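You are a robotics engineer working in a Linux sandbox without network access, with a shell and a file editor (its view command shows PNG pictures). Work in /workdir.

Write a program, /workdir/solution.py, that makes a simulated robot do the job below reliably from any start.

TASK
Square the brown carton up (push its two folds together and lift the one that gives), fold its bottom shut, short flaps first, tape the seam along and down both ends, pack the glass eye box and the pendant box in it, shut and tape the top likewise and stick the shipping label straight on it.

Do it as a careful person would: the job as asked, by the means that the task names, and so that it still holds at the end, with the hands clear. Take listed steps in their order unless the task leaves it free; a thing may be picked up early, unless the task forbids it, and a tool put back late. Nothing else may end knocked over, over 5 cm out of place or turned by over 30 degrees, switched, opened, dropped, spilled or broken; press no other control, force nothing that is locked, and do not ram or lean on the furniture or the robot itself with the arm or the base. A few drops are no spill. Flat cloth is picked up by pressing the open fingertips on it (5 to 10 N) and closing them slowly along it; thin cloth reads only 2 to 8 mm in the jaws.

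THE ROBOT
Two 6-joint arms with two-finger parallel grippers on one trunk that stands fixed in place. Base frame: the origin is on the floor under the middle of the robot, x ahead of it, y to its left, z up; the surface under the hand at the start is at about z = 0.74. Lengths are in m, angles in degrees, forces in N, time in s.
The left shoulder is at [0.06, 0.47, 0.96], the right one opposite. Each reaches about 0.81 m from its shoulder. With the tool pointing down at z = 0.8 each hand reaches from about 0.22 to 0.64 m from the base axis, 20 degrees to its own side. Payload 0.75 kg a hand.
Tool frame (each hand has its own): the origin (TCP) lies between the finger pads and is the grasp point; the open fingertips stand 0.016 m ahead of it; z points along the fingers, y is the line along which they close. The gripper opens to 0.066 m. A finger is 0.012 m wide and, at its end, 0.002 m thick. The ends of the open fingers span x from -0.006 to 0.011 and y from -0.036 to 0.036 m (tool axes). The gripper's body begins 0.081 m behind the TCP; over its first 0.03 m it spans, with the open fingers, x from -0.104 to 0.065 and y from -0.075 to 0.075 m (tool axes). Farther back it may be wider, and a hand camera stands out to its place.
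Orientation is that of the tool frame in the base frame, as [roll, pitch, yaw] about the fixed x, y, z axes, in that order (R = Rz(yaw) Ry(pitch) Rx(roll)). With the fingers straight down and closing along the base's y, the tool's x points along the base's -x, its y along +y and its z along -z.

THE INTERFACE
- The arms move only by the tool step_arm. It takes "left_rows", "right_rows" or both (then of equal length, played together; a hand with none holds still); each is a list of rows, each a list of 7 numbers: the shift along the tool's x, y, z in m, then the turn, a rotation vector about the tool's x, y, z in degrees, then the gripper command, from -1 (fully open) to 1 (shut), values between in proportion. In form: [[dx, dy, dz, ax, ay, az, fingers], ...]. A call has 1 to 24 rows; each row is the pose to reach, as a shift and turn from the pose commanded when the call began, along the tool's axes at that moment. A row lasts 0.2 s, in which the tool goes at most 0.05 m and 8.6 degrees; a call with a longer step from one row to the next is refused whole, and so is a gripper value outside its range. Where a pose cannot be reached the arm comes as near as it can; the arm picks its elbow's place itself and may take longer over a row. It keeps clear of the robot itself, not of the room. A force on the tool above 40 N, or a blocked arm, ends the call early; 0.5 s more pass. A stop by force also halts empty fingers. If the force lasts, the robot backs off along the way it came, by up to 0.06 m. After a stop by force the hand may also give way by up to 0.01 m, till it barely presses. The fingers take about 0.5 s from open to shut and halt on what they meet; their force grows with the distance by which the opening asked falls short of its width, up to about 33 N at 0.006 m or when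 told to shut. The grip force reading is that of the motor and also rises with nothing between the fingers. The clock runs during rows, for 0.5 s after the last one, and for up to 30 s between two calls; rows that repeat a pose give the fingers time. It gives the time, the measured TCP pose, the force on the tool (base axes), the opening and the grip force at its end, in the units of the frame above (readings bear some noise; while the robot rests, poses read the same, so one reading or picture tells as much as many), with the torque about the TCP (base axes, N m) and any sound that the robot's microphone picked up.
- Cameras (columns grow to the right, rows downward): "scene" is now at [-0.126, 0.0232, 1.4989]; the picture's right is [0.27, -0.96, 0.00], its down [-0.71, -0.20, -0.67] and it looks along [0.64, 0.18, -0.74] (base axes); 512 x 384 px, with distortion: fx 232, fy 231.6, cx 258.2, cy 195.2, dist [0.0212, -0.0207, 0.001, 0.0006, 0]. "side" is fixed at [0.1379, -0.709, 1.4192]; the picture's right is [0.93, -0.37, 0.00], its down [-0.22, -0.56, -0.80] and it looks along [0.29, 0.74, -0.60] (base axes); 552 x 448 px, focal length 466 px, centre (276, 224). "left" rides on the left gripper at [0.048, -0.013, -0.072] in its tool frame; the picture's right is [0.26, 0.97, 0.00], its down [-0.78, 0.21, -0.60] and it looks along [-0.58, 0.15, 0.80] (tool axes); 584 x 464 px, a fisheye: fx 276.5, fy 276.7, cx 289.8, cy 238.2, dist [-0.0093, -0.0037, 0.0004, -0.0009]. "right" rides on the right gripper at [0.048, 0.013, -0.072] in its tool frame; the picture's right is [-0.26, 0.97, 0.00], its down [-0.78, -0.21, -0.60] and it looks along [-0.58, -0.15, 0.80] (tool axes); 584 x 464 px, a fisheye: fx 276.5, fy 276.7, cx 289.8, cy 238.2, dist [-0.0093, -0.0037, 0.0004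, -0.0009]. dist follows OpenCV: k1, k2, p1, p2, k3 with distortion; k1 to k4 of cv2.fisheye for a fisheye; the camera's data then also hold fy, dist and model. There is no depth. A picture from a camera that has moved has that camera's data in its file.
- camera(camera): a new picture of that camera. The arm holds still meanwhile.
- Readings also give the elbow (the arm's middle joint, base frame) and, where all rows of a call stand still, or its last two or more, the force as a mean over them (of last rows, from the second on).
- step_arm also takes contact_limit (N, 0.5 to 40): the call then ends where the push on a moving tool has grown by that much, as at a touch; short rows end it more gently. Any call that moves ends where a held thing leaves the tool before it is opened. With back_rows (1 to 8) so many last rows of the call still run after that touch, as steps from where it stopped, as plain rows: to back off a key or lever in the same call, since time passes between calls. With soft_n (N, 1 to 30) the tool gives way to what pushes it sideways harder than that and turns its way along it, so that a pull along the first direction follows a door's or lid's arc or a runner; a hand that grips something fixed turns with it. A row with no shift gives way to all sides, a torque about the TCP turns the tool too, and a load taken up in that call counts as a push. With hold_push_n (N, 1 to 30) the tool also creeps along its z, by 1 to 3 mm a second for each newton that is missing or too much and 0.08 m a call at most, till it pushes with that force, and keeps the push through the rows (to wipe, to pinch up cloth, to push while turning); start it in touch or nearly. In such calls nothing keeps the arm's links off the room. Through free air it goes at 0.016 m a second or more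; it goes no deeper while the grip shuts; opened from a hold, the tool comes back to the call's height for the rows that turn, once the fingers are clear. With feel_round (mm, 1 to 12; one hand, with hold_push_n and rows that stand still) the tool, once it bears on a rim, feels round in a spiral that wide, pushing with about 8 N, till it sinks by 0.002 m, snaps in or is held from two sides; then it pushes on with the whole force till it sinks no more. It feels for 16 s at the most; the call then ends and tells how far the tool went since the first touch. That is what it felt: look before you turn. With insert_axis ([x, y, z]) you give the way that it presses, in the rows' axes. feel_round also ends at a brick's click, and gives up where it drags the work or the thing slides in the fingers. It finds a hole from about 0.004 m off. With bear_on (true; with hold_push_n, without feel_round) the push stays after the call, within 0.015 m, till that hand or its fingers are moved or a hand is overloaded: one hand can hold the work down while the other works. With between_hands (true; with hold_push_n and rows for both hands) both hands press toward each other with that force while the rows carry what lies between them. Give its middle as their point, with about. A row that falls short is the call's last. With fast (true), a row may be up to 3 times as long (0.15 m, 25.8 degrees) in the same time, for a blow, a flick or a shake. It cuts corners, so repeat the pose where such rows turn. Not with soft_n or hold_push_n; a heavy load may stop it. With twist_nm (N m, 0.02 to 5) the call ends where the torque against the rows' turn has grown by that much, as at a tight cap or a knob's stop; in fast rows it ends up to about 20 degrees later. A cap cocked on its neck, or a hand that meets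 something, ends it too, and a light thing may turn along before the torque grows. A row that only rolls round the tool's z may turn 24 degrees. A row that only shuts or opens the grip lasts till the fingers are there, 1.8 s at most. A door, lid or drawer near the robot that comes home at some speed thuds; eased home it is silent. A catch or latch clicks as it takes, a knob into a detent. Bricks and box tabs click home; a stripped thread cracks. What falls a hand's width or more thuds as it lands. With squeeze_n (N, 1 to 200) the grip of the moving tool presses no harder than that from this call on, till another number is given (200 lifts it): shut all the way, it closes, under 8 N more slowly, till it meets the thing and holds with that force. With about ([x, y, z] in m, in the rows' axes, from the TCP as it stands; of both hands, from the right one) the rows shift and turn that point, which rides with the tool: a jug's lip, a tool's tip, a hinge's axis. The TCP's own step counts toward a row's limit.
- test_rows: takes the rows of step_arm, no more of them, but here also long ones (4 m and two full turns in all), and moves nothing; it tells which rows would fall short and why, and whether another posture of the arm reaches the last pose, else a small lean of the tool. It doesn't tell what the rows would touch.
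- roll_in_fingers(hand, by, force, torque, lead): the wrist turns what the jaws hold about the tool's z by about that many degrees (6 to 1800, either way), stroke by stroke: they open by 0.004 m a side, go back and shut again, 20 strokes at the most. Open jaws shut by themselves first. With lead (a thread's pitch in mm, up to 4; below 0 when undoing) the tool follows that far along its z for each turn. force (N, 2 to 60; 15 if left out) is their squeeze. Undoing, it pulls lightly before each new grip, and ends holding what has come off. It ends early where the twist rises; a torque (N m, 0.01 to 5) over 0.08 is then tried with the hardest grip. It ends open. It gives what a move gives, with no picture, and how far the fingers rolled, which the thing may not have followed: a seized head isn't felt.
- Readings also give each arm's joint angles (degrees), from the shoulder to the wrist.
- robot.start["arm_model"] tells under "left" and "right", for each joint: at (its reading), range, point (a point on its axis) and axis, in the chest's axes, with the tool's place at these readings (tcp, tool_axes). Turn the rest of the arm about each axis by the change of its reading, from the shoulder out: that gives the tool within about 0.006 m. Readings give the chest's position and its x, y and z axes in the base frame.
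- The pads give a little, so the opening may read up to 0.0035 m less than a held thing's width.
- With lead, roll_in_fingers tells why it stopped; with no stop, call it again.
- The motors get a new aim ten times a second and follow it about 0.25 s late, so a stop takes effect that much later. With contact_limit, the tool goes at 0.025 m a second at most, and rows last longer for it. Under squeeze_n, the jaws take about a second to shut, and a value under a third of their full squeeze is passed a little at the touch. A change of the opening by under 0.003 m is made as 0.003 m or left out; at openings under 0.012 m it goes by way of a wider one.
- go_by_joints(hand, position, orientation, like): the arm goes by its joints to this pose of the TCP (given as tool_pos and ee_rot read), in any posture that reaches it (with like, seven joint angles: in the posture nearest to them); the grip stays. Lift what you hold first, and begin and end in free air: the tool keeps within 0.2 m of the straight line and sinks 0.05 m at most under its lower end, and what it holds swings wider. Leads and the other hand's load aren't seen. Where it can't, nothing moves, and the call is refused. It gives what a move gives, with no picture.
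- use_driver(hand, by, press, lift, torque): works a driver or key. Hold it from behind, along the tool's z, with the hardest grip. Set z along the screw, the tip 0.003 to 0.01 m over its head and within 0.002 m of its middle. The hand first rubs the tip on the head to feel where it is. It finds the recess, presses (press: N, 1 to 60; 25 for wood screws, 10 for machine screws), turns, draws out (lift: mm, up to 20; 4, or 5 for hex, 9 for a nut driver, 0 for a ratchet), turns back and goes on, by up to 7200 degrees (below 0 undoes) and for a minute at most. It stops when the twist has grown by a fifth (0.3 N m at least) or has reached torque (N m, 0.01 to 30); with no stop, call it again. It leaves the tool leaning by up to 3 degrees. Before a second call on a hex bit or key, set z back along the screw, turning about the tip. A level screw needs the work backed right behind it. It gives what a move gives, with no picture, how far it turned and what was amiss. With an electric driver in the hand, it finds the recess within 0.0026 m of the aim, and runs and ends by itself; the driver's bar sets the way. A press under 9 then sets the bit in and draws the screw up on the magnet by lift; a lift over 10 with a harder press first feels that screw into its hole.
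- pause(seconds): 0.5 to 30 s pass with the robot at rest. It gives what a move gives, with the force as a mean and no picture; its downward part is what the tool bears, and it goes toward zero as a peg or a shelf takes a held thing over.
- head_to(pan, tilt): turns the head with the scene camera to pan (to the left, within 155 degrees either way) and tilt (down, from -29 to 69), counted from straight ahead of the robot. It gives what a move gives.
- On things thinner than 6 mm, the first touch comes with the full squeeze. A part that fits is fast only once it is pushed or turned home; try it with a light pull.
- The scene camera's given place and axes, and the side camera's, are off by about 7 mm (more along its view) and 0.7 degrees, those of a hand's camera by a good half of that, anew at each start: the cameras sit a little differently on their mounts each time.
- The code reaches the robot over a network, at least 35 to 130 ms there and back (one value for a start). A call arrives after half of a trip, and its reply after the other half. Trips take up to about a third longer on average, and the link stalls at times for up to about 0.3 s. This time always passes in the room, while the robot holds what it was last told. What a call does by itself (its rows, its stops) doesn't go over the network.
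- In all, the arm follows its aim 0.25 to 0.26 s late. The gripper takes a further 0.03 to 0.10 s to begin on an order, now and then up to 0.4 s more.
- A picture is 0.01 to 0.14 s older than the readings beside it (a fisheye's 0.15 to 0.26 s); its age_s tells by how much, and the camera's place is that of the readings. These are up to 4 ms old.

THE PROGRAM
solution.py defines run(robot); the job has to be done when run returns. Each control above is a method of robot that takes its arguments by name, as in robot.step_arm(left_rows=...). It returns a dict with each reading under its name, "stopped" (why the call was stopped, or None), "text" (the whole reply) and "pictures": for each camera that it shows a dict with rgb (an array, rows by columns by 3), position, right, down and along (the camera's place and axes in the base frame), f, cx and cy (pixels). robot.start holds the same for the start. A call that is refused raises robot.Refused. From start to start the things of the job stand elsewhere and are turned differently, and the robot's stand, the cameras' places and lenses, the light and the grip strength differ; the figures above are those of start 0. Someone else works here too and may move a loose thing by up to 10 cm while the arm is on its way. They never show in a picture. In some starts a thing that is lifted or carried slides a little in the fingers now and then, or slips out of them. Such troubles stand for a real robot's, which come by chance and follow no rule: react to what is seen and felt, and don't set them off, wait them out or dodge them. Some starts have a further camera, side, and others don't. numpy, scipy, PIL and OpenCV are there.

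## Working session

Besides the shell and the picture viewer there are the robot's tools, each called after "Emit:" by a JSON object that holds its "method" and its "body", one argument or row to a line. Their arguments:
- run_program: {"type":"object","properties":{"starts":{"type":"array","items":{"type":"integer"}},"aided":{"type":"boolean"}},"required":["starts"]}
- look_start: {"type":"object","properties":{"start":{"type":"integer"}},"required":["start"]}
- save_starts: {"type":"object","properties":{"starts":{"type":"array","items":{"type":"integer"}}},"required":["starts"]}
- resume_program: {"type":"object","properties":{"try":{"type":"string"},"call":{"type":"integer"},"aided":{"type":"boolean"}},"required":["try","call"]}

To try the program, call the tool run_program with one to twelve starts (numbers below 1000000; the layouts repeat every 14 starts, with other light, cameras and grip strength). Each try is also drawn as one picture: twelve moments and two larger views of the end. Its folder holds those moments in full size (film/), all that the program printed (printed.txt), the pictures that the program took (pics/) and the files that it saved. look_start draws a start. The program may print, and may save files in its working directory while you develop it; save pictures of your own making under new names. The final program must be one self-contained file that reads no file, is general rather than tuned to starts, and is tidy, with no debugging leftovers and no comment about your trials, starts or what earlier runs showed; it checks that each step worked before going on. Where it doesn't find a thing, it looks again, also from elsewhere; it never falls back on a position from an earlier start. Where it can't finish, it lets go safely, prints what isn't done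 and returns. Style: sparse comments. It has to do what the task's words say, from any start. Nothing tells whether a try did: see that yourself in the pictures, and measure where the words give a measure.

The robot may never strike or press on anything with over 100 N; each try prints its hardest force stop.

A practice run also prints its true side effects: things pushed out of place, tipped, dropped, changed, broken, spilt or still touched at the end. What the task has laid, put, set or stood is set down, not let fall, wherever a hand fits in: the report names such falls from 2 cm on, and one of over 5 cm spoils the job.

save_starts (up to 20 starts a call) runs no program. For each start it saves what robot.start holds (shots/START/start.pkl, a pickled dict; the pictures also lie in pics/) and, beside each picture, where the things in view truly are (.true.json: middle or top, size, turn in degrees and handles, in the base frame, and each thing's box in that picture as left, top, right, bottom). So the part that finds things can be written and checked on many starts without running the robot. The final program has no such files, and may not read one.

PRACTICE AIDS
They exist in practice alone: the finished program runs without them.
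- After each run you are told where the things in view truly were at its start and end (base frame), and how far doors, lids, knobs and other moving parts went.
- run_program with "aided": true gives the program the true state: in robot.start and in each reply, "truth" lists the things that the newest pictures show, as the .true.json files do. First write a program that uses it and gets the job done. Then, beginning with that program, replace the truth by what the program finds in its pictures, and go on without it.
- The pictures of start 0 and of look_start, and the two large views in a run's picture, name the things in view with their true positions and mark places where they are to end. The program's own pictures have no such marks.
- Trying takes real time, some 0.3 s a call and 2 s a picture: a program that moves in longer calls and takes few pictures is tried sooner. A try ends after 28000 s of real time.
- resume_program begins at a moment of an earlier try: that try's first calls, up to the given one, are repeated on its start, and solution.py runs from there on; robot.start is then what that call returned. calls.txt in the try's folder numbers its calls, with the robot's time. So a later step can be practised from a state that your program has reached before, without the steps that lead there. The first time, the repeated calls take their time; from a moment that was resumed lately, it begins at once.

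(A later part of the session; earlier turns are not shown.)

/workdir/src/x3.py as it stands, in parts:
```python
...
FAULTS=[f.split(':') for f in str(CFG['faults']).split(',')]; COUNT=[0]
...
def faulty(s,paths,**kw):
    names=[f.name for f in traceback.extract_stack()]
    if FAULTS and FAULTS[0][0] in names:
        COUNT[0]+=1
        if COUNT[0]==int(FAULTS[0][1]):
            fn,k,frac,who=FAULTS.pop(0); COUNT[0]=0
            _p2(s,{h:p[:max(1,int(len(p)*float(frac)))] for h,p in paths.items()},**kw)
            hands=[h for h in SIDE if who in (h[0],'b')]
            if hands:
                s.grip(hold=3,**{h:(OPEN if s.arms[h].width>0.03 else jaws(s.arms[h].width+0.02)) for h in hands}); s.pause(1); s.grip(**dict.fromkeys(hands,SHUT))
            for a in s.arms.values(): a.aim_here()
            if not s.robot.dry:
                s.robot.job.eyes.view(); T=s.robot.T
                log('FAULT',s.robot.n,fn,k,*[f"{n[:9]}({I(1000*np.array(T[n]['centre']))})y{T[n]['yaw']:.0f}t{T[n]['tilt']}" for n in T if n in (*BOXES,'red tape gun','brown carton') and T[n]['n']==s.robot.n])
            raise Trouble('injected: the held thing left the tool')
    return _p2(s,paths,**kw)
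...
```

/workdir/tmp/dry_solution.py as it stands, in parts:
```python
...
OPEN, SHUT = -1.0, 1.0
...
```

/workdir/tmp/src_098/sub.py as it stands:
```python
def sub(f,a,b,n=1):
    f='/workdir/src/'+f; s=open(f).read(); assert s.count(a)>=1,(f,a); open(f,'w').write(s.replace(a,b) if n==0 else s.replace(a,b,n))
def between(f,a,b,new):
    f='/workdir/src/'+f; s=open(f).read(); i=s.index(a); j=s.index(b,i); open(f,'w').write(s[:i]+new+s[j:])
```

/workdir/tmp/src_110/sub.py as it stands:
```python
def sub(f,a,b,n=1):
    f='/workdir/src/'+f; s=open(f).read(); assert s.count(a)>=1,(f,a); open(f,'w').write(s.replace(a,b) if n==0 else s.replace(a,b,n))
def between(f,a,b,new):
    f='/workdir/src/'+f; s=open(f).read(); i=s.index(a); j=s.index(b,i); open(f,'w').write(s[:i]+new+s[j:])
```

```bash
cd /workdir; cat src/b_rig.py; cat src/mk.py src/final.py
```

```text
class Arm:
    """One arm: its calibration, the pose aimed at and the command that stands for it."""

    def __init__(self, name):
        self.name = name
        self.cal = np.zeros(15)  # joint offsets, camera turn, camera shift and shoulder shift, in degrees and mm
        self.slack = np.zeros(6)
        self.grip = OPEN
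        self.wrist_up = False
        self.sent_is_exact = False

    def read(self, reply):
        key = self.name + '_'
        self.q = np.delete(reply[key + 'joint angles'], 2)
        R = Rotation.from_euler('xyz', reply[key + 'ee_rot'], degrees=True).as_matrix()
        self.reading = np.array(reply[key + 'tool_pos']), R
        self.width = reply[key + 'width']
        self.force = np.array(reply[key + 'ft_force'])

    def true_pose(self):
        p, R = forward(self.name, self.q + self.cal[:6])[:2]
        p0, R0 = forward(self.name, self.q)[:2]
        return self.reading[0] + p - p0 + self.cal[12:] / 1000, R @ R0.T @ self.reading[1]

    def tip(self):
        p, R = self.true_pose()
        return p + R @ TIP

    def rise(self):
        """How far the hand stands above its aim."""
        return self.true_pose()[0][2] - self.p[2]

    def aim_here(self):
        self.p, self.R = self.true_pose()
        self.sent, self.sent_is_exact = self.reading, False

    def recalibrate(self, cal):
        q = self.joints(self.p, self.R)
        self.cal = cal
        self.p, self.R = self.pose(q)

    def joints(self, p, R):
        q = inverse(self.name, p - self.cal[12:] / 1000, R, self.wrist_up)
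        return None if q is None else q - self.cal[:6]

    def pose(self, q):
        p, R = forward(self.name, q + self.cal[:6])[:2]
        return p + self.cal[12:] / 1000, R

    def commands(self, path):
        """Leads each pose by what the joints will lose to their weight and friction."""
        last, slack, out = self.joints(self.p, self.R), self.slack, []
        for p, R, grip in path:
            q = self.joints(p, R)
            if joint_margin(q) < 0:
                raise Trouble(f'the {self.name} hand cannot reach {np.round(p, 3)}')
            if last is not None:
                slack = np.clip(slack + np.clip((q - last) / 0.15, -1, 1), -1, 1)
            last = q
            tcp, _, elbow, wrist = forward(self.name, q)
            load = sum(w * np.hypot(*(a - shoulder(self.name))[:2]) for w, a in ((8.8, elbow), (8.8, wrist), (4.9, tcp)))
            lead = slack * [0.18, 0.23 + 0.06 * load, 0.52, 0.27, 0.27, 0.2] - [0, 0.15 + 0.1 * load, 0.5, 0, 0, 0]
            out.append((*forward(self.name, q + lead)[:2], grip, slack))
        return out

    def give(self, p, force):
        """How far past p the hand must be sent to push there with this force."""
        around = np.cross(Z, p - shoulder(self.name))
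        return around * (around @ force) / 125 + force / 2500

    def complete(self, p=None, R=None, grip=None):
        p = self.p if p is None else np.array(p, float)
        R = lean_into_reach(self.name, p - self.cal[12:] / 1000, self.R if R is None else R)
        return p, R, self.grip if grip is None else grip


class Rig:
    """Moves the arms in true base coordinates."""

    def __init__(self, robot):
        self.robot = robot
        self.arms = {name: Arm(name) for name in SIDE}
        self.left, self.right = self.arms['left'], self.arms['right']
        self.heard, self.gaze = '', None
        self.take(robot.start)
        for arm in self.arms.values():
            arm.aim_here()

    def take(self, reply):
        for arm in self.arms.values():
            arm.read(reply)
        self.heard += ' '.join(line for line in reply['text'].split('\n') if line.startswith('heard'))
        return reply

    def call(self, control, **arguments):
        try:
            return self.take(getattr(self.robot, control)(**arguments))
        except self.robot.Refused as refusal:
            raise Trouble(str(refusal)) from None

    def pause(self, seconds):
        self.call('pause', seconds=seconds)

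    def turn_head(self, pan, tilt):
        if self.gaze != (pan, tilt):
            self.call('head_to', pan=pan, tilt=tilt)
            self.gaze = pan, tilt

    def by_joints(self, arm, command, like):
        angles = Rotation.from_matrix(command[1]).as_euler('xyz', degrees=True)
        self.call('go_by_joints', hand=arm.name, position=list(command[0]), orientation=list(angles),
                  like=list(np.insert(like, 2, 0)))
        arm.sent, arm.sent_is_exact = command, True

    def resync(self, hand):
        """After a stop the command is known only roughly; a move by joints sets it anew."""
        arm = self.arms[hand]
        if not arm.sent_is_exact:
            with suppress(Trouble):
                self.by_joints(arm, arm.sent, arm.q)

    def cross_wrist(self, hand):
        """Takes the wrist through its straight pose, which only a move by joints can do."""
        arm = self.arms[hand]
        q = arm.joints(arm.p, arm.R) * [1, 1, 1, 1, -1, 1]
        self.by_joints(arm, forward(hand, q)[:2], q)
        arm.wrist_up, (arm.p, arm.R) = not arm.wrist_up, arm.pose(q)

    def play(self, paths, **options):
        """Runs lists of (position, orientation, grip), one for each hand that moves."""
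        count = max(map(len, paths.values()))
        paths = {h: [self.arms[h].complete(*pose) for pose in path + path[-1:] * (count - len(path))]
                 for h, path in paths.items()}
        plans = {h: self.arms[h].commands(path) for h, path in paths.items()}
        self.heard = ''
        for first in range(0, count, 24):
            last, rows = min(first + 24, count), {}
            for h, plan in plans.items():
                p0, R0 = self.arms[h].sent
                rows[h + '_rows'] = [[*(R0.T @ (p - p0)), *rotvec(R0.T @ R), float(g)] for p, R, g, _ in plan[first:last]]
            why = self.call('step_arm', **rows, **options)['stopped']
            for h, plan in plans.items():
                arm = self.arms[h]
                arm.p, arm.R, arm.grip = paths[h][last - 1]
                arm.sent, arm.slack = plan[last - 1][:2], plan[last - 1][3]
            if why:
                for arm in self.arms.values():
                    arm.aim_here()
                raise Trouble(why)

    def line(self, step=0.032, swing=6, hold=0, options=None, **targets):
        """Straight moves of one or both hands; parts of a target that are None stay as they are."""
        ends = {h: self.arms[h].complete(*target) for h, target in targets.items()}
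        turns = {h: rotvec(R @ self.arms[h].R.T) for h, (_, R, _) in ends.items()}
        count = 1 + int(max(max(np.linalg.norm(ends[h][0] - self.arms[h].p) / step, np.linalg.norm(turns[h]) / swing, 1)
                            for h in ends))
        times = [*np.arange(1, count + 1) / count, *[1] * hold]
        self.play({h: [(mix(self.arms[h].p, p, t), turn(turns[h] * t) @ self.arms[h].R, grip) for t in times]
                   for h, (p, _, grip) in ends.items()}, **(options or {}))

    def move(self, hand, pose, step=0.032, swing=6, hold=0, **options):
        self.line(step, swing, hold, options, **{hand: pose})

    def shift(self, hand, by, **more):
        self.move(hand, (self.arms[hand].p + by,), **more)

    def grip(self, hold=3, **grips):
        self.line(hold=hold, **{hand: (None, None, grip) for hand, grip in grips.items()})

    def check_hold(self, what, least, most, *hands):
        if not all(least < self.arms[hand].width < most for hand in hands):
            raise Trouble(f'the {what} is not in the jaws')

    def pinch(self, *hands):
        self.grip(**dict.fromkeys(hands, SHUT))
        self.check_hold('flap', 0.0008, 0.012, *hands)

    def follow(self, hand, path):
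        self.move(hand, path[0])
        self.play({hand: path[1:]})

    def settle(self, hand, pose, within=0.002, **more):
        """Moves there and then takes up what error is left."""
        self.move(hand, pose, **more)
        for _ in range(3):
            error = pose[0] - self.arms[hand].true_pose()[0]
            if np.linalg.norm(error) < within:
                break
            self.shift(hand, 0.8 * error)

    def touch_down(self, hand, within=0.024):
        """Lowers the hand in small steps till it no longer follows; returns the tool's height."""
        arm = self.arms[hand]
        for _ in range(int(within / 0.003)):
            before = arm.tip()[2]
            self.shift(hand, -0.003 * Z)
            if before - arm.tip()[2] < 0.0012 and arm.rise() > 0.002:
                return arm.true_pose()[0][2]
        raise Trouble(f'the {hand} hand found nothing to touch')

    def press(self, hand, pose, depth=0.009):
        """Goes down onto a surface and sinks the aim this far below it, about a newton a millimetre."""
        arm = self.arms[hand]
        self.move(hand, pose, step=0.01)
        for _ in range(2):
            missing = depth - arm.rise()
            if abs(missing) > 0.0015:
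                self.shift(hand, -missing * Z)

    def joint_ways(self, pace=1.0, **targets):
        """The poses on the way to each hand's target, with the joints turning evenly."""
        ways, count = {}, 1
        for h, target in targets.items():
            arm = self.arms[h]
            p, R, grip = arm.complete(*target)
            start, end = arm.joints(arm.p, arm.R), arm.joints(p, R)
            if joint_margin(end) < 0:
                raise Trouble(f'the {h} hand cannot reach {np.round(p, 3)}')
            ways[h] = arm.q if start is None else start, end, grip
            poses = [arm.pose(mix(*ways[h][:2], t)) for t in np.linspace(0, 1, 11)]
            for a, b in zip(poses, poses[1:]):
                rows = max(np.linalg.norm(a[0] - b[0]) / 0.035, np.linalg.norm(rotvec(a[1].T @ b[1])) / 6.5)
                count = max(count, 1 + int(max(10 * rows, np.abs(end - ways[h][0]).max() / 9) / pace))
        return {h: [(*self.arms[h].pose(mix(start, end, i / count)), grip) for i in range(1, count + 1)]
                for h, (start, end, grip) in ways.items()}

    def travel(self, **targets):
        for hand in targets:
            self.resync(hand)
        self.play(self.joint_ways(**targets))

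#!/usr/bin/env python3
# mk.py key=value ... : dev build into solution.py (start=, state=run/afterN.pkl, first=, last=, extra=file, truth=0, dry=0,1,..)
import sys,os,glob
cfg={}
for a in sys.argv[1:]:
    k,v=a.split('='); cfg[k]=int(v) if v.lstrip('-').isdigit() else v
src=''.join(open(f).read() for f in sorted(glob.glob('/workdir/src/[a-g]_*.py')))
src+=f'\nCFG={cfg!r}\n'+open('/workdir/src/z_dev.py').read()
if 'extra' in cfg: src+=open('/workdir/src/xh.py').read()+open('/workdir/src/'+cfg['extra']).read()
open(cfg.get('out','/workdir/solution.py'),'w').write(src)
if 'dry' in cfg:
    for s in (range(14) if cfg['dry']=='all' else str(cfg['dry']).split(',')): os.system(f"python3 /workdir/src/dry.py {s} {cfg.get('out','/workdir/solution.py')}")
#!/usr/bin/env python3
# final.py [out] : the program without harness and dev lines
import sys,glob,re,ast
src=''.join(open(f).read() for f in sorted(glob.glob('/workdir/src/[a-g]_*.py')))
src=''.join(l for l in src.splitlines(True) if not re.match(r'\s*(self\.(note|snap|peek)\(.*\)|if view is None: return.*)\s*$',l))
tree=ast.parse(src)
loads={n.id for n in ast.walk(tree) if isinstance(n,ast.Name) and isinstance(n.ctx,ast.Load)}|{n.attr for n in ast.walk(tree) if isinstance(n,ast.Attribute) and isinstance(n.ctx,ast.Load)}
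for n in ast.walk(tree):
    if isinstance(n,(ast.FunctionDef,ast.ClassDef)) and n.name not in loads and n.name not in('run','__init__'): print('unused def',n.name)
    if isinstance(n,(ast.Import,ast.ImportFrom)):
        for a in n.names:
            if (a.asname or a.name) not in loads: print('unused import',a.name)
    if isinstance(n,ast.Name) and isinstance(n.ctx,ast.Store) and n.id not in loads and n.id!='_': print('unused name',n.id,n.lineno)
    if isinstance(n,ast.Attribute) and isinstance(n.ctx,ast.Store) and n.attr not in loads: print('unused attr',n.attr,n.lineno)
    if isinstance(n,ast.FunctionDef):
        L={m.id for m in ast.walk(n) if isinstance(m,ast.Name) and isinstance(m.ctx,ast.Load)}
        nl={x for m in ast.walk(n) if isinstance(m,ast.Nonlocal) for x in m.names}
        for m in ast.walk(n):
            if isinstance(m,ast.Name) and isinstance(m.ctx,ast.Store) and m.id not in L|nl|{'_'}: print('unused local',n.name,m.id,m.lineno)
        for a in n.args.args:
            if a.arg not in L|{'self','_'}: print('unused arg',n.name,a.arg)
for w in ('note','snap','peek','truth','view is None'):
    for i,l in enumerate(src.split('\n')):
        if re.search(r'\.'+w+r'\b|truth|view is None',l): print('LEFT',i+1,l.strip()[:100])
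out=sys.argv[1] if sys.argv[1:] else '/workdir/solution.py'
open(out,'w').write(src); print(out,len(src.split('\n')),'lines, longest',max(map(len,src.split('\n'))))
```

```bash
cd /workdir; cat src/z_dev.py | cut -c1-200 | head -170; cat lg dr | cut -c1-220
```

```text
# ================= dev harness
import pickle, traceback, os
np.set_printoptions(precision=3, suppress=True, linewidth=170)
LOG = open('log.txt', 'w')
def log(*a): __import__('builtins').print(*a, file=LOG, flush=True)
class Proxy:
    def __init__(s, robot, n=0, T=None):
        s.r = robot; s.n = n; s.T = dict(T or {}); s.start = s.o = robot.start; s.Refused = robot.Refused; s.upd(s.o); s.dry = type(robot).__name__ == 'Fake'
    def upd(s, o):
        s.o = o
        for t in o.get('truth', []) if o.get('pictures') else []: s.T[t['name']] = dict(t, n=s.n)
    def __getattr__(s, k):
        f = getattr(s.r, k)
        def g(**kw):
            s.n += 1; o = f(**kw); s.upd(o); return o
        return g
_play = Rig.play
def play(s, paths, **kw):
    try: return _play(s, paths, **kw)
    finally:
      if s.robot.n>=CFG.get('quiet',0):
        line = f"{s.robot.n} {s.robot.o.get('clock',0):.0f}s"
        for h in paths:
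            a = s.arms[h]; p, R = a.true_pose(); i = lambda v: ','.join(str(int(round(x))) for x in v)
            line += f" {h[0]}({i(a.p*1000)}) e{i((p-a.p)*1000)} r{np.linalg.norm(rotvec(R@a.R.T)):.0f} F{i(a.force)} w{a.width*1000:.1f}"
        why = s.robot.o.get('stopped')
        log(line, s.heard.replace('heard:', '#')[:60], why[:110] if why else '')
Rig.play = play
def true_carton(T, guess):
    g = lambda n: T.get('brown carton ' + n, {'now': np.nan})
    t = T['brown carton']; az = wrap(t['yaw'], 180, guess.az); swapped = abs(wrap(az - t['yaw'])) > 90
    walls = sorted((g(n + ' wall') for n in ('left', 'right', 'back')), key=lambda w: -w.get('n', -1))
    shear = walls[0]['now'] if 'back' not in walls[0].get('name', '') else 180 - walls[0]['now']
    options = [replace(guess, az=az, shear=sh, centre=np.array(t['centre']) + k * replace(guess, az=az).R @ (0.092 * np.array([cos(sh), sin(sh), 0]) + Y * CARD / 2))
               for k in (1, -1) for sh in [shear if guess.pitch or (k == 1) != swapped else 180 - shear]]
    c = min(options, key=lambda c: np.linalg.norm(c.centre - guess.centre))
    end = 'top' if guess.far_end_shut else 'bottom'; front_near = c is options[0]
    names = dict(L='right' if swapped else 'left', R='left' if swapped else 'right', F='front' if front_near else 'back', K='back' if front_near else 'front')
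    c.flaps = {k: f['now'] if f.get('n', 0) >= t.get('n', 0) else np.nan for k, v in names.items() for f in [g(f'{v} {end} flap')]}
    c.fresh = t.get('n', 0) >= max(x.get('n', 0) for x in T.values())
    return c
def true_block(T, n):
    if n == 'label feeder':
        t = T['shipping label']; return Feeder(np.array(t['centre'][:2]), t['yaw'] + 90, LABEL)
    if 'gun' in n: return Gun(np.array(T[n]['centre']), rot(Z, T[n]['yaw']))
    return Block(np.array(T[n]['centre'][:2]), T[n]['yaw'], *BOXES[n])
def show(c): return f"({c.centre[0]*1000:.0f},{c.centre[1]*1000:.0f},{c.centre[2]*1000:.0f}) az{c.az:.1f} sh{c.shear:.1f} " + ' '.join(f'{k}{v:.0f}' for k, v in c.flaps.items())
RealEyes = Eyes
TRUE_NAME = {'purple': 'pendant box', 'teal': 'glass eye box'}
def true_like(T, thing):
    if isinstance(thing, Carton): return true_carton(T, thing)
    n = 'red tape gun' if isinstance(thing, Gun) else 'label feeder' if isinstance(thing, Feeder) else TRUE_NAME[thing.colour]
    b = true_block(T, n)
    if n in BOXES: b.yaw = wrap(b.yaw, 180, thing.yaw)
    return b
I = lambda v: ','.join(str(int(round(x))) for x in v)
class Eyes(RealEyes):
    def view(s, camera='scene'):
        r = s.rig.robot
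        if r.dry: r.camera(camera=camera); return None
        v = RealEyes.view(s, camera)
        pickle.dump((r.o['pictures'][camera], dict(r.T), s.head, {h: (a.q, a.cal, a.reading, a.width) for h, a in s.rig.arms.items()}), open(f'see{r.n:03d}.pkl', 'wb'))
        return v
    def best_fit(s, guesses, camera='scene', **k):
        r = s.rig.robot; guess = guesses[0]
        if not r.dry:
            pickle.dump(([(type(g).__name__, vars(g)) for g in guesses], k), open(f'guess{r.n + 1:03d}.pkl', 'wb'))
            return RealEyes.best_fit(s, guesses, camera, **k)
        s.view(camera)
        if isinstance(guess, Carton) and guess.shear == FLAT: c = r.T['brown carton']; return Carton(np.array([*c['centre'][:2], TABLE + CARD / 2 + HALF_WIDE]), c['yaw'], 90, 90).with_shear(2), 1
        return guess if isinstance(guess, Carton) else true_like(r.T, guess), 1
    def held_gun(s, guess):
        if s.rig.robot.dry: s.view(); return guess
        s.prior = guess; return RealEyes.held_gun(s, guess)
    def note(s, view, found, score, thing):
        r = s.rig.robot; T = r.T
        line = f"  SEE {r.n} {'' if found > 0.25 else 'REJECTED '}{view.name[0]} q{score:.2f}/{found:.2f} "
        if thing is None: return log(line)
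        line += show(thing) if isinstance(thing, Carton) else f"{getattr(thing, 'colour', None) or type(thing).__name__}{' FLIPPED' if getattr(thing, 'flipped', 0) else ''} ({I(1000 * thing.at(0, 0, 0
        try:
            t = true_like(T, thing)
            if isinstance(thing, Carton):
                line += f" |{' ' if t.fresh else ' STALE '}e{I(1000 * (thing.centre - t.centre))} a{thing.az - t.az:.1f} TRUE sh{t.shear:.0f} " + ' '.join(f'{k}{v:.0f}' for k, v in t.flaps.items()) + 
            elif score == 1:
                c = true_carton(T, r.job.carton); true = true_roller(T, c)[0]; loc = lambda x: c.R.T @ (x - c.at(0, 0, 0)) * 1000; g = s.prior
                line += f" | true {I(true)} e{I(loc(thing.at(*GUN_ROLLER)) - true)} vs prior {I(1000 * g.R.T @ (thing.at(*GUN_ROLLER) - g.at(*GUN_ROLLER)))} rot {I(rotvec(g.R.T @ thing.R))}"
            else: line += f" | e{I(1000 * (thing.at(0, 0, 0) - t.at(0, 0, 0))[:2])} a{thing.yaw - t.yaw:.1f}"
        except Exception: pass
        log(line)
_calibrate = calibrate
def calibrate(views, carton):
    if views[0] is None: return dict(left=np.zeros(15), right=np.zeros(15), scene=np.zeros(6)), carton
    cals, c = _calibrate(views, carton)
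    for k, v in cals.items(): log('  CAL', k, np.round(v, 1))
    return cals, c
def _snap(job):
    r = job.rig.robot
    if not r.T or r.dry or not CFG.get('peek', 1): return
    job.eyes.view(); T = r.T; t = true_carton(T, job.carton)
    log('  PEEK', r.n, show(t), ''.join(f" {n[0]}({I(t.R.T @ (T[n]['centre'] - t.at(0, 0, -WALL)) * 1000)})y{wrap(T[n]['yaw'] - t.az, 180):.0f}t{T[n]['tilt']}" for n in (*BOXES, 'shipping label') if n
Job.snap = _snap; Job.note = lambda job, *a: log('  NOTE', *a)
print = lambda *a: log('RETRY', *(str(x)[:170] for x in a), *[f'{f.name}:{f.lineno}' for f in traceback.extract_tb(__import__('sys').exc_info()[2])][2:-1])
_hold = Rig.check_hold
Rig.check_hold = lambda s, *a: None if s.robot.dry else _hold(s, *a)
_touch = Rig.touch_down
def touch(s, hand, **k):
    if not s.robot.dry: return _touch(s, hand, **k)
    s.shift(hand, -0.008 * Z); return s.arms[hand].p[2]
Rig.touch_down = touch
def state(job):
    plain = lambda x: x and (type(x).__name__, vars(x))
    return dict(n=job.rig.robot.n, T=job.rig.robot.T, arms={h: vars(a) for h, a in job.rig.arms.items()}, carton=plain(job.carton), things={k: plain(v) for k, v in job.things.items()},
                more={k: v for k, v in vars(job).items() if k not in ('rig', 'eyes', 'carton', 'things', 'gun_home')}, eyes={k: v for k, v in vars(job.eyes).items() if k == 'head'})
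def run(robot):
    st = pickle.load(open('/workdir/runs/' + CFG['state'], 'rb')) if CFG.get('state') else None
    r = Proxy(robot, *((st['n'], st['T']) if st else ())); job = Job(r); first = CFG.get('first', 0)
    if st:
        mk = lambda x: x and globals()[x[0]](**x[1])
        for h, a in job.rig.arms.items(): vars(a).update(st['arms'][h])
        job.carton = mk(st['carton']); job.things = {k: mk(v) for k, v in st['things'].items()}; vars(job).update(st['more']); job.load = None; vars(job.eyes).update(st['eyes']); first = CFG.get('firs
    r.job = job
    if r.dry: robot.job = job
    try:
        steps = job.steps()
        for i in range(first, min(len(steps), CFG.get('last', 99) + 1)):
            log('STEP', i, steps[i][1].__name__)
            r.step = steps[i][0]
            if r.dry: robot.step = f'{i}:{steps[i][1].__name__}'
            steps[i][1]()
            pickle.dump(dict(state(job), step=i + 1), open(f'after{i}.pkl', 'wb')); log('SAVED', f'after{i}', 'call', r.n)
        if 'extra' in globals(): extra(job)
    except Exception as e:
        where = [f'{f.name}:{f.lineno}' for f in traceback.extract_tb(e.__traceback__)][1:]
        log('ERROR', repr(e)[:200], *where)
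        if r.dry: __import__('builtins').print('ERROR', robot.step, repr(e)[:200], *where)
def true_roller(T, c):
    g = T['red tape gun']; loc = lambda x: c.R.T @ (np.array(x) - c.at(0, 0, 0)) * 1000
    C, H = loc(g['centre']), loc(g['handles'][0]); d = H - C
    dip = np.degrees(np.arctan2(d[2], d[0])) - 10.3
    x, y = np.array([-cos(dip), 0, -sin(dip)]), np.array([sin(dip), 0, -cos(dip)])
    true = C + 142.5 * x - 51.5 * y; true[1] = C[1] - d[1] * 1.5
    return true, dip
def _peek(job, tag=''):
    h = job.rig.heard; gun_log(job, tag); job.rig.heard = h
Job.peek = _peek
def gun_log(job, tag='', cam='scene'):
    r = job.rig.robot
    if r.dry or not r.T or not CFG.get('peek', 1): return
    job.eyes.view(cam)
    c = true_carton(r.T, job.carton); g = r.T['red tape gun']; a = job.rig.right; p, R = a.true_pose()
    loc = lambda x: c.R.T @ (np.array(x) - c.at(0, 0, 0)) * 1000
    true, dip = true_roller(r.T, c)
    G = c.R.T @ R @ GUN_IN_HAND; nose = getattr(job, 'nose', ROLLER_IN_HAND); model = loc(p + R @ nose); cmd = loc(a.p + a.R @ nose)
    i = lambda v: ','.join(str(int(round(t))) for t in v)
    log(f"  GUN {r.n} {tag} true {i(true)} dip{dip:.0f} | model {i(model)} | cmd {i(cmd)} | j1 {(a.q - a.joints(a.p, a.R))[0]:.1f} F{i(c.R.T@a.force)} w{a.width*1000:.1f} c{i(c.centre[:2]*1000)} az{c.
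    return true / 1000
#!/bin/bash
# lg [pattern] : newest run's log
d=${RUN:-$(ls -dt /workdir/runs/*/ | head -1)}; echo $d; grep -E "${1:-.}" $d/log.txt | cut -c1-${W:-150} | tail -${N:-200}
#!/bin/bash
# dr regex args : dry run on all layouts, compact
re=$1; shift; cd /workdir/src; python3 mk.py out=/workdir/tmp/dry_solution.py "$@"
seq 0 13 | xargs -P2 -I{} sh -c 'python3 dry.py {} /workdir/tmp/dry_solution.py > /workdir/tmp/dry_{}.txt 2>&1'
for s in $(seq 0 13); do echo -n "[$s] "; grep -E "^ +($re):|ERROR|Error" /workdir/tmp/dry_$s.txt | sed -E 's/[LR] table=-?[0-9]+@[0-9]+,?//g' | grep '=\|ERR\|Err' | tr -d '\n' | tr -s ' ' | cut -c1-${W:-200}; echo; done
```

```bash
cd /workdir; grep -h -i "trying again\|Stopped" runs/11[5-7]*/printed.txt | sort | uniq -c | cut -c1-200
```

```text
      1 stopped in row 5 (right hand): the held thing left the tool; the commanded pose is now the measured one; trying again
      1 stopped in row 6 (right hand): the held thing left the tool; the commanded pose is now the measured one; trying again
      1 stopped in row 7 (right hand): the held thing left the tool; the commanded pose is now the measured one; trying again
      3 the tape did not come over the rim; trying again
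      9 the tape did not tear off where it should; trying again
     14 the tape does not cover the seam and the end; trying again
```

```bash
cd /workdir; grep -h "^RETRY\|^ERROR" runs/1[01]*/log.txt 2>/dev/null | cut -c1-110 | sed -E 's/[0-9]+/N/g' | sort | uniq -c | sort -rn | head -30; awk '/^STEP 9/,/^STEP 11/' runs/114_start43/log.txt | cut -c1-150
```

```text
     13 RETRY the tape did not take on the end wall; trying again
      9 RETRY the tape gun is not to be seen; trying again disarm:N look_all_over:N
      9 RETRY the tape did not tear off where it should; trying again
      6 RETRY the tape did not come over the rim; trying again
      6 RETRY stopped in row N (right hand): the held thing left the tool; the commanded pose is now the measured one;
      5 RETRY the tape gun is not to be seen; trying again disarm:N
      5 RETRY the tape gun hangs askew; trying again
      5 RETRY the glass eye box does not stay put; trying again put_box_in:N pick_box:N
      4 RETRY stopped in row N (right hand): the held thing left the tool; the commanded pose is now the measured one
      3 RETRY the carton does not stay put; trying again
      3 RETRY the carton did not open; trying again
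      3 ERROR Trouble('the tape gun is not to be seen') tape_half:N persist:N recover:N disarm:N look_all_o
      2 RETRY the tape does not cover the seam and the end; trying again
      2 RETRY stopped in row N (right hand): the arm was blocked; the commanded pose is now the measured one; trying a
      2 RETRY stopped in row N (left hand): the force on the tool passed its limit at N N (the readings are from afte
      2 RETRY no take
      2 ERROR Trouble('stopped in row N (right hand): the held thing left the tool; the commanded pose is now the meas
      1 RETRY the tape gun is not to be seen; trying again persist:N <lambda>:N disarm:N look_all_over:N
      1 RETRY the right hand cannot reach [ N.N -N.N  N.N]; trying again take_gun:N fetch_gun:N carry_gun:
      1 RETRY the carton is not to be seen; trying again square_up:N look:N
      1 RETRY stopped in row N (right hand): the force on the tool passed its limit at N N (the readings are from aft
      1 RETRY stopped in row N (left hand): the arm was blocked (hand on something outside); the commanded pose is now
      1 ERROR Trouble('the tape gun is not to be seen') extra:N disarm:N look_all_over:N find:N
      1 ERROR Trouble('the tape gun does not stay put') extra:N take_gun:N fetch_gun:N grasp_gun:N close_i
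      1 ERROR Trouble('the glass eye box does not stay put') <lambda>:N pack:N persist:N attempt:N put_box_
      1 ERROR Trouble('the carton does not stay put') half_turn:N slide_to:N persist:N stroke:N hover:N
      1 ERROR Trouble('stopped in row N (right hand): the force on the tool passed its limit at N N (the readings are
STEP 9 <lambda>
  NOTE (0, 0, 26, 0.008) -0.0
  NOTE detour l 145 0 0
431 789s l(319,247,1004) e-2,0,0 r0 F0,0,2 w65.9  
432 791s l(319,247,854) e2,-2,1 r0 F0,0,2 w65.9  
  SEE 433 l q0.72/0.46 teal (316,257,740) y-72 | e3,0 a0.5
434 792s l(319,249,824) e1,0,1 r0 F1,-1,2 w65.9  
  SEE 435 l q0.82/0.76 teal (325,224,740) y-73 | e-2,23 a-0.5
436 793s l(319,249,884) e-3,2,-1 r0 F1,-1,-3 w65.9  
  NOTE detour l 51 0 0
437 796s l(300,330,1050) e-1,2,0 r0 F0,0,-3 w65.9  
  SEE 438 s q0.77/0.86 teal (335,169,740) y-72 | e1,-3 a0.7
  NOTE (0, 0, 26, 0.008) -0.0
  NOTE detour l 81 0 0
439 799s l(338,161,1009) e-2,0,2 r0 F-3,2,0 w65.9  
440 800s l(338,161,1009) e-2,-1,1 r0 F-2,2,-2 w65.9  
441 801s l(338,161,859) e1,-1,4 r0 F0,-1,3 w65.9  
  SEE 442 l q0.76/0.41 teal (335,176,740) y-74 | e1,4 a-1.1
443 803s l(337,168,829) e2,0,1 r0 F0,0,2 w65.9  
444 804s l(335,168,828) e2,0,1 r0 F1,0,2 w65.9  
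  SEE 445 l q0.77/0.47 teal (336,171,740) y-73 | e2,-1 a-0.2
446 805s l(337,168,819) e1,0,0 r0 F1,0,2 w65.9  
447 806s l(337,168,789) e2,1,1 r0 F0,0,2 w65.9  
448 808s l(335,167,788) e1,1,1 r0 F0,0,2 w65.9  
449 811s l(335,167,788) e0,0,0 r0 F0,0,4 w54.4  
450 812s l(335,167,818) e-1,0,-3 r0 F-1,0,-4 w54.4  
451 814s l(335,167,1008) e0,0,-4 r1 F1,-1,-5 w54.4  
  SEE 452 s q0.98/0.93 (369,-62,785) az-89.7 sh91.9 L-21 R-19 F1 K-0 | e3,-3,0 a0.3 TRUE sh92 L-20 R-20 F1 K-1 t90
453 819s l(377,-22,998) e-2,0,-4 r1 F-3,8,-4 w54.4  
  NOTE detour l 70 0 0
454 820s l(377,-102,998) e-4,-1,-7 r1 F-4,9,-4 w54.4  
455 821s l(377,-102,998) e-5,-2,-6 r1 F-3,9,-4 w54.4  
  SEE 456 s q0.74/0.73 (369,-62,785) az-89.6 sh91.8 L-20 R-19 F1 K-0 | e3,-3,0 a0.4 TRUE sh92 L-20 R-20 F1 K-1 t90
457 823s l(377,-102,998) e-4,-3,-6 r1 F-4,9,-4 w54.4  
458 824s l(380,-100,1003) e1,-1,-8 r1 F1,0,-5 w54.4  
459 825s l(377,-102,1005) e-3,-2,-5 r0 F4,-11,-1 w54.4  
460 826s l(380,-100,1004) e-1,1,-11 r1 F5,-11,0 w54.4  
461 828s l(377,-102,948) e-1,2,-7 r1 F-2,4,-2 w54.4  
462 829s l(384,-102,928) e-1,3,-7 r1 F0,-2,-1 w54.4  
463 831s l(384,-102,818) e-1,4,-8 r1 F-2,2,0 w54.4  
464 833s l(384,-102,800) e1,2,-1 r1 F-4,6,6 w54.4  
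465 835s l(384,-102,800) e0,2,-3 r0 F0,0,2 w66.0  
466 837s l(384,-102,938) e-1,2,-13 r1 F0,0,-2 w66.0  
467 839s l(369,-2,988) e0,3,-3 r1 F4,-7,0 w66.0  
  PEEK 468 (366,-61,785) az-90.0 sh92.1 L-20 R-20 F1 K-1  p(-332,57,18)y2t0 g(41,14,30)y89t0 s(-236,213,73)y16t0
  NOTE PACKED 470 0.57
SAVED after9 call 470
STEP 10 <lambda>
  NOTE (0, 0, 26, 0.008) -0.0
  NOTE detour l 24 0 0
471 845s l(426,261,994) e1,2,0 r0 F5,-2,1 w66.0  
472 847s l(426,261,844) e2,2,2 r0 F2,0,1 w66.0  
  SEE 473 l q0.73/0.58 purple (427,270,740) y-88 | e4,-1 a0.1
474 848s l(428,262,814) e2,1,1 r0 F1,-1,2 w66.0  
475 849s l(426,261,813) e2,0,0 r0 F2,-1,2 w66.0  
  SEE 476 l q0.76/0.60 purple (428,269,740) y-88 | e5,-2 a-0.3
477 850s l(428,262,804) e1,1,-1 r0 F-3,0,2 w66.0  
478 852s l(428,262,774) e1,1,0 r0 F1,0,1 w66.0  
479 855s l(428,262,774) e0,1,-1 r0 F0,1,4 w51.1  
480 857s l(428,262,804) e-1,2,-2 r1 F-1,0,-4 w51.1  
481 859s l(428,262,994) e1,4,-1 r0 F0,0,-3 w51.1  
  SEE 482 s q0.90/0.88 (369,-62,785) az-89.7 sh92.0 L-20 R-19 F1 K-0 | e3,-2,0 a0.3 TRUE sh92 L-20 R-20 F1 K-1 t90
483 864s l(377,-22,998) e-2,-1,-3 r0 F-4,9,-3 w51.1  
  NOTE detour l 60 0 0
484 865s l(377,-32,976) e1,1,-2 r0 F-2,6,-2 w51.1  
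485 866s l(377,-32,976) e1,0,-2 r0 F-2,6,-1 w51.1  
  SEE 486 s q0.72/0.75 (369,-62,785) az-89.6 sh92.1 L-20 R-20 F1 K-1 | e3,-1,0 a0.4 TRUE sh92 L-20 R-20 F1 K-1 t90
487 868s l(377,-32,976) e1,-1,-2 r0 F2,-3,1 w51.1  
488 869s l(376,-31,977) e0,1,-5 r1 F4,-10,1 w51.1  
489 870s l(377,-33,980) e0,0,-1 r0 F-2,6,-2 w51.1  
490 871s l(377,-32,977) e-1,-1,-1 r0 F3,-8,0 w51.1  
491 873s l(377,-32,926) e-2,1,-9 r0 F0,0,-1 w51.1  
492 874s l(384,-32,906) e-1,1,-4 r0 F-1,1,0 w51.2  
493 877s l(384,-32,796) e1,1,-1 r1 F1,-1,1 w51.1  
494 878s l(384,-32,778) e2,1,7 r0 F-3,6,12 w51.4  
495 880s l(384,-32,778) e1,-1,2 r0 F1,-4,4 w66.0  
496 882s l(384,-32,916) e1,1,-3 r1 F1,0,-3 w66.0  
497 884s l(369,-2,988) e1,2,-3 r1 F4,-7,0 w66.0  
  PEEK 498 (365,-62,785) az-89.0 sh92.1 L-20 R-20 F1 K-1  p(-32,12,25)y-90t0 g(48,16,30)y88t0 s(-233,218,73)y15t0
  NOTE PACKED 500 0.72
SAVED after10 call 500
STEP 11 fold_short_flaps
```

```bash
cd /workdir/src; cat > /tmp/ed.py <<'E'
from sub import *
sub('x3.py',"    if FAULTS and FAULTS[0][0] in names:\n","    if FAULTS and FAULTS[0][0] in names and (FAULTS[0][3]=='n' or any(a.grip==SHUT and a.width>0.0008 for h,a in s.arms.items() if FAULTS[0][3] in (h[0],'b'))):\n")
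E
PYTHONPATH=. python3 /tmp/ed.py; cat xh.py | cut -c1-200; python3 mk.py state=114_start43/after8.pkl last=10 extra=x3.py faults=put_box_in:2:0.7:l,put_box_in:3:0.5:l,put_box_in:2:0.3:l; ls ../runs/114_start43/after*.pkl | wc -l
```

```text
def helpers(job):
    rig=job.rig; off=np.zeros(3)
    def pose(u,w,dip):
        p,R,g=job.roller(u,w,dip); return p+job.carton.R@off,R,g
    def go(u,w,dip,tag='',step=0.012,look=True,fix=0):
        rig.move('right',pose(u,w,dip),step=step,swing=2.5)
        if look:
            t=gun_log(job,tag)
            if fix and t is not None: off[:]+=fix*(np.array([u,0,w])-t)
    return go,off,pose,HALF_LONG+CARD/2+ROLLER,ROLLER+CARD/2
19
```

Emit:
{"method": "resume_program", "body": {
  "try": "114_start43",
  "call": 430,
  "aided": true
}}

```text
start 43: the program ran to its end; ended at 1009 s after 146 calls; force stops 0; side effects: none; picture: runs/118_start43/film.png
truly, at the start (base frame, m): brown carton middle [0.39, -0.009, 0.742], turned -88.0 degrees; glass eye box middle [0.313, 0.257, 0.765], turned 107.0 degrees; brown carton inside top [0.352, -0.01, 0.836], turned -88.0 degrees; pendant box middle [0.423, 0.271, 0.76], turned -88.0 degrees; shipping label middle [0.579, 0.175, 0.815], turned -74.0 degrees; brown carton left bottom flap middle [0.303, 0.001, 0.749], turned to 0.0 degrees (shut 90.0, open 0.0); brown carton front bottom flap middle [0.299, -0.012, 0.742], turned to 0.0 degrees (shut 90.0, open 0.0); label feeder middle [0.604, 0.182, 0.777], turned -74.0 degrees; brown carton left wall middle [0.389, 0.004, 0.749], turned to 2.0 degrees (shut 90.0, open 0.0); brown carton back bottom flap middle [0.306, -0.197, 0.752], turned to 0.0 degrees (shut 90.0, open 0.0); brown carton back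 wall middle [0.396, -0.193, 0.752], turned to 178.0 degrees (shut 90.0, open 0.0); brown carton left top flap middle [0.475, 0.007, 0.749], turned to 0.0 degrees (shut 90.0, open 0.0); brown carton front top flap middle [0.48, -0.006, 0.742], turned to 0.0 degrees (shut 90.0, open 0.0); brown carton back top flap middle [0.486, -0.19, 0.752], turned to 0.0 degrees (shut 90.0, open 0.0)
truly, at the end (base frame, m): brown carton middle [0.272, -0.067, 0.785], turned 90.0 degrees; glass eye box middle [0.381, -0.112, 0.772], turned -180.0 degrees; brown carton inside top [0.366, -0.066, 0.748], turned 90.0 degrees; pendant box middle [0.377, -0.031, 0.767], turned 1.0 degrees; shipping label middle [0.579, 0.175, 0.815], turned -74.0 degrees; brown carton right top flap middle [0.364, 0.06, 0.868], turned to -20.4 degrees (shut 90.0, open 0.0); brown carton back top flap middle [0.461, -0.059, 0.875], turned to -1.2 degrees (shut 90.0, open 0.0); brown carton front top flap middle [0.273, -0.067, 0.875], turned to 1.2 degrees (shut 90.0, open 0.0); brown carton right wall middle [0.365, 0.044, 0.785], turned to 87.9 degrees (shut 90.0, open 0.0); brown carton left top flap middle [0.368, -0.186, 0.868], turned to -20.3 degrees (shut 90.0, open 0.0); brown carton back wall middle [0.46, -0.059, 0.785], turned to 92.1 degrees (shut 90.0, open 0.0); brown carton right bottom flap middle [0.367, -0.003, 0.745], turned to 89.8 degrees (shut 90.0, open 0.0); brown carton back bottom flap middle [0.413, -0.059, 0.742], turned to 90.0 degrees (shut 90.0, open 0.0); brown carton front bottom flap middle [0.319, -0.067, 0.742], turned to 90.0 degrees (shut 90.0, open 0.0); brown carton left wall middle [0.367, -0.17, 0.785], turned to 87.9 degrees (shut 90.0, open 0.0); brown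 carton left bottom flap middle [0.365, -0.123, 0.745], turned to 89.7 degrees (shut 90.0, open 0.0)
truly, parts that move: brown carton left bottom flap turns from 90 (shut) to 0 (open) degrees: 0 at the start, -41 to 95.1 on the way, 89.7 at the end; brown carton front bottom flap turns from 90 (shut) to 0 (open) degrees: 0 at the start, -1 to 90.4 on the way, 90 at the end; brown carton left wall turns from 90 (shut) to 0 (open) degrees: 2 at the start, 2 to 135 on the way, 87.9 at the end; brown carton back bottom flap turns from 90 (shut) to 0 (open) degrees: 0 at the start, -3.8 to 90.3 on the way, 90 at the end; brown carton back wall turns from 90 (shut) to 0 (open) degrees: 178 at the start, 45 to 178 on the way, 92.1 at the end; brown carton left top flap turns from 90 (shut) to 0 (open) degrees: 0 at the start, -40.7 to 0.3 on the way, -20.3 at the end; brown carton front top flap turns from 90 (shut) to 0 (open) degrees: 0 at the start, -2.5 to 3.7 on the way, 1.2 at the end; brown carton back top flap turns from 90 (shut) to 0 (open) degrees: 0 at the start, -4 to 3.9 on the way, -1.2 at the end
```

```bash
cd /workdir; W=190 ./lg 'FAULT|RETRY|ERROR|PEEK|PACKED|STEP|REJ'; grep -i -E "fall|drop|side" runs/118_start43/printed.txt | head
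```

```text
/workdir/runs/118_start43/
STEP 9 <lambda>
FAULT 454 put_box_in 2 brown car(272,-63,785)y90t90 glass eye(332,171,765)y106t0 pendant b(423,271,760)y-88t0
RETRY injected: the held thing left the tool; trying again put_box_in:1821 pick_box:1801 shift:324 move:321 line:317
  NOTE PACKED 462 0.0
FAULT 479 put_box_in 3 brown car(272,-63,785)y90t90 glass eye(330,175,765)y106t0 pendant b(423,271,760)y-88t0
RETRY injected: the held thing left the tool; trying again put_box_in:1821 pick_box:1801 shift:324 move:321 line:317
  NOTE PACKED 487 0.0
FAULT 503 put_box_in 2 brown car(272,-63,785)y90t90 glass eye(326,177,765)y105t0 pendant b(423,271,760)y-88t0
RETRY injected: the held thing left the tool; trying again put_box_in:1821 pick_box:1800 shift:324 move:321 line:317
  NOTE PACKED 516 0.0
  PEEK 547 (366,-60,785) az-90.0 sh92.1 L-20 R-20 F1 K-1  p(-331,57,18)y2t0 g(41,14,30)y-90t0 s(-235,213,73)y16t0
  NOTE PACKED 549 0.59
STEP 10 <lambda>
  PEEK 574 (366,-64,785) az-90.0 sh92.1 L-20 R-20 F1 K-1  p(-33,11,25)y-89t0 g(48,15,30)y-90t0 s(-239,213,73)y16t0
  NOTE PACKED 576 0.72
```

```bash
cd /workdir/src; python3 mk.py state=114_start43/after8.pkl last=10 extra=x3.py faults=put_box_in:4:0.45:l,put_box_in:4:0.7:l,put_box_in:4:0.55:l,put_box_in:4:0.9:l
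```

```text
(no output)
```

Emit:
{"method": "resume_program", "body": {
  "try": "114_start43",
  "call": 430,
  "aided": true
}}

```text
start 43: the program ran to its end; ended at 978 s after 119 calls; force stops 1, the hardest at 40 N; side effects: parcel pendant is still touched; parcel eyes was dropped, not set down; picture: runs/119_start43/film.png
truly, at the start (base frame, m): brown carton middle [0.39, -0.009, 0.742], turned -88.0 degrees; glass eye box middle [0.313, 0.257, 0.765], turned 107.0 degrees; brown carton inside top [0.352, -0.01, 0.836], turned -88.0 degrees; pendant box middle [0.423, 0.271, 0.76], turned -88.0 degrees; shipping label middle [0.579, 0.175, 0.815], turned -74.0 degrees; brown carton left bottom flap middle [0.303, 0.001, 0.749], turned to 0.0 degrees (shut 90.0, open 0.0); brown carton front bottom flap middle [0.299, -0.012, 0.742], turned to 0.0 degrees (shut 90.0, open 0.0); label feeder middle [0.604, 0.182, 0.777], turned -74.0 degrees; brown carton left wall middle [0.389, 0.004, 0.749], turned to 2.0 degrees (shut 90.0, open 0.0); brown carton back bottom flap middle [0.306, -0.197, 0.752], turned to 0.0 degrees (shut 90.0, open 0.0); brown carton back wall middle [0.396, -0.193, 0.752], turned to 178.0 degrees (shut 90.0, open 0.0); brown carton left top flap middle [0.475, 0.007, 0.749], turned to 0.0 degrees (shut 90.0, open 0.0); brown carton front top flap middle [0.48, -0.006, 0.742], turned to 0.0 degrees (shut 90.0, open 0.0); brown carton back top flap middle [0.486, -0.19, 0.752], turned to 0.0 degrees (shut 90.0, open 0.0)
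truly, at the end (base frame, m): brown carton middle [0.27, -0.064, 0.785], turned 90.0 degrees; glass eye box middle [0.377, -0.062, 0.772], turned 177.0 degrees; brown carton inside top [0.365, -0.064, 0.748], turned 90.0 degrees; pendant box middle [0.408, 0.255, 0.76], turned 74.0 degrees; shipping label middle [0.579, 0.175, 0.815], turned -74.0 degrees; brown carton right top flap middle [0.365, 0.062, 0.868], turned to -20.3 degrees (shut 90.0, open 0.0); brown carton right wall middle [0.366, 0.046, 0.785], turned to 88.0 degrees (shut 90.0, open 0.0); label feeder middle [0.604, 0.182, 0.777], turned -74.0 degrees; brown carton left top flap middle [0.365, -0.184, 0.868], turned to -20.2 degrees (shut 90.0, open 0.0); brown carton right bottom flap middle [0.367, -0.001, 0.745], turned to 89.7 degrees (shut 90.0, open 0.0); brown carton back wall middle [0.459, -0.059, 0.785], turned to 92.0 degrees (shut 90.0, open 0.0); brown carton back bottom flap middle [0.412, -0.058, 0.742], turned to 90.0 degrees (shut 90.0, open 0.0); brown carton left wall middle [0.364, -0.168, 0.785], turned to 88.0 degrees (shut 90.0, open 0.0); brown carton front top flap middle [0.271, -0.064, 0.875], turned to 1.1 degrees (shut 90.0, open 0.0); brown carton back top flap middle [0.46, -0.059, 0.875], turned to -1.1 degrees (shut 90.0, open 0.0); brown carton front bottom flap middle [0.317, -0.064, 0.742], turned to 90.0 degrees (shut 90.0, open 0.0)
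truly, parts that move: brown carton left bottom flap turns from 90 (shut) to 0 (open) degrees: 0 at the start, 0 to 89.8 on the way, 89.7 at the end; brown carton front bottom flap turns from 90 (shut) to 0 (open) degrees: 0 at the start, 0 to 90 on the way, 90 at the end; brown carton left wall turns from 90 (shut) to 0 (open) degrees: 2 at the start, 2 to 88 on the way, 88 at the end; brown carton back bottom flap turns from 90 (shut) to 0 (open) degrees: 0 at the start, 0 to 90 on the way, 90 at the end; brown carton back wall turns from 90 (shut) to 0 (open) degrees: 178 at the start, 92 to 178 on the way, 92 at the end; brown carton left top flap turns from 90 (shut) to 0 (open) degrees: 0 at the start, -20.4 to 0 on the way, -20.2 at the end; brown carton front top flap turns from 90 (shut) to 0 (open) degrees: 0 at the start, 0 to 1.2 on the way, 1.1 at the end; brown carton back top flap turns from 90 (shut) to 0 (open) degrees: 0 at the start, -1.2 to 0 on the way, -1.1 at the end
```

```bash
cd /workdir; W=190 ./lg 'FAULT|RETRY|ERROR|PEEK|PACKED|STEP|REJ'
```

```text
/workdir/runs/119_start43/
STEP 9 <lambda>
FAULT 456 put_box_in 4 brown car(270,-64,785)y90t90 glass eye(377,-62,772)y177t0 pendant b(423,271,760)y-88t0
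RETRY injected: the held thing left the tool; trying again put_box_in:1830 hover:987 travel:1071 travel:389
  NOTE PACKED 464 0.67
STEP 10 <lambda>
FAULT 483 put_box_in 4 brown car(270,-64,785)y90t90 glass eye(377,-62,772)y177t0 pendant b(410,241,760)y75t180
RETRY injected: the held thing left the tool; trying again put_box_in:1829 travel:389
  NOTE PACKED 492 0.0
RETRY the pendant box is not in the jaws; trying again put_box_in:1821 pick_box:1798 check_box:1818 <lambda>:2099
  NOTE PACKED 512 0.0
RETRY the pendant box is not in the jaws; trying again put_box_in:1821 pick_box:1798 check_box:1818 <lambda>:2099
  NOTE PACKED 534 0.0
RETRY stopped in row 4 (left hand): the held thing left the tool; the commanded pose is now the measured one; trying again put_box_in:1821 pick_box:1800 shift:324 move:321 line:317 faulty:21
ERROR Trouble('stopped in row 19 (left hand): the force on the tool passed its limit at 40 N (the readings are from after the stop); the commanded pose is now the measured one') <lambda>:197
```

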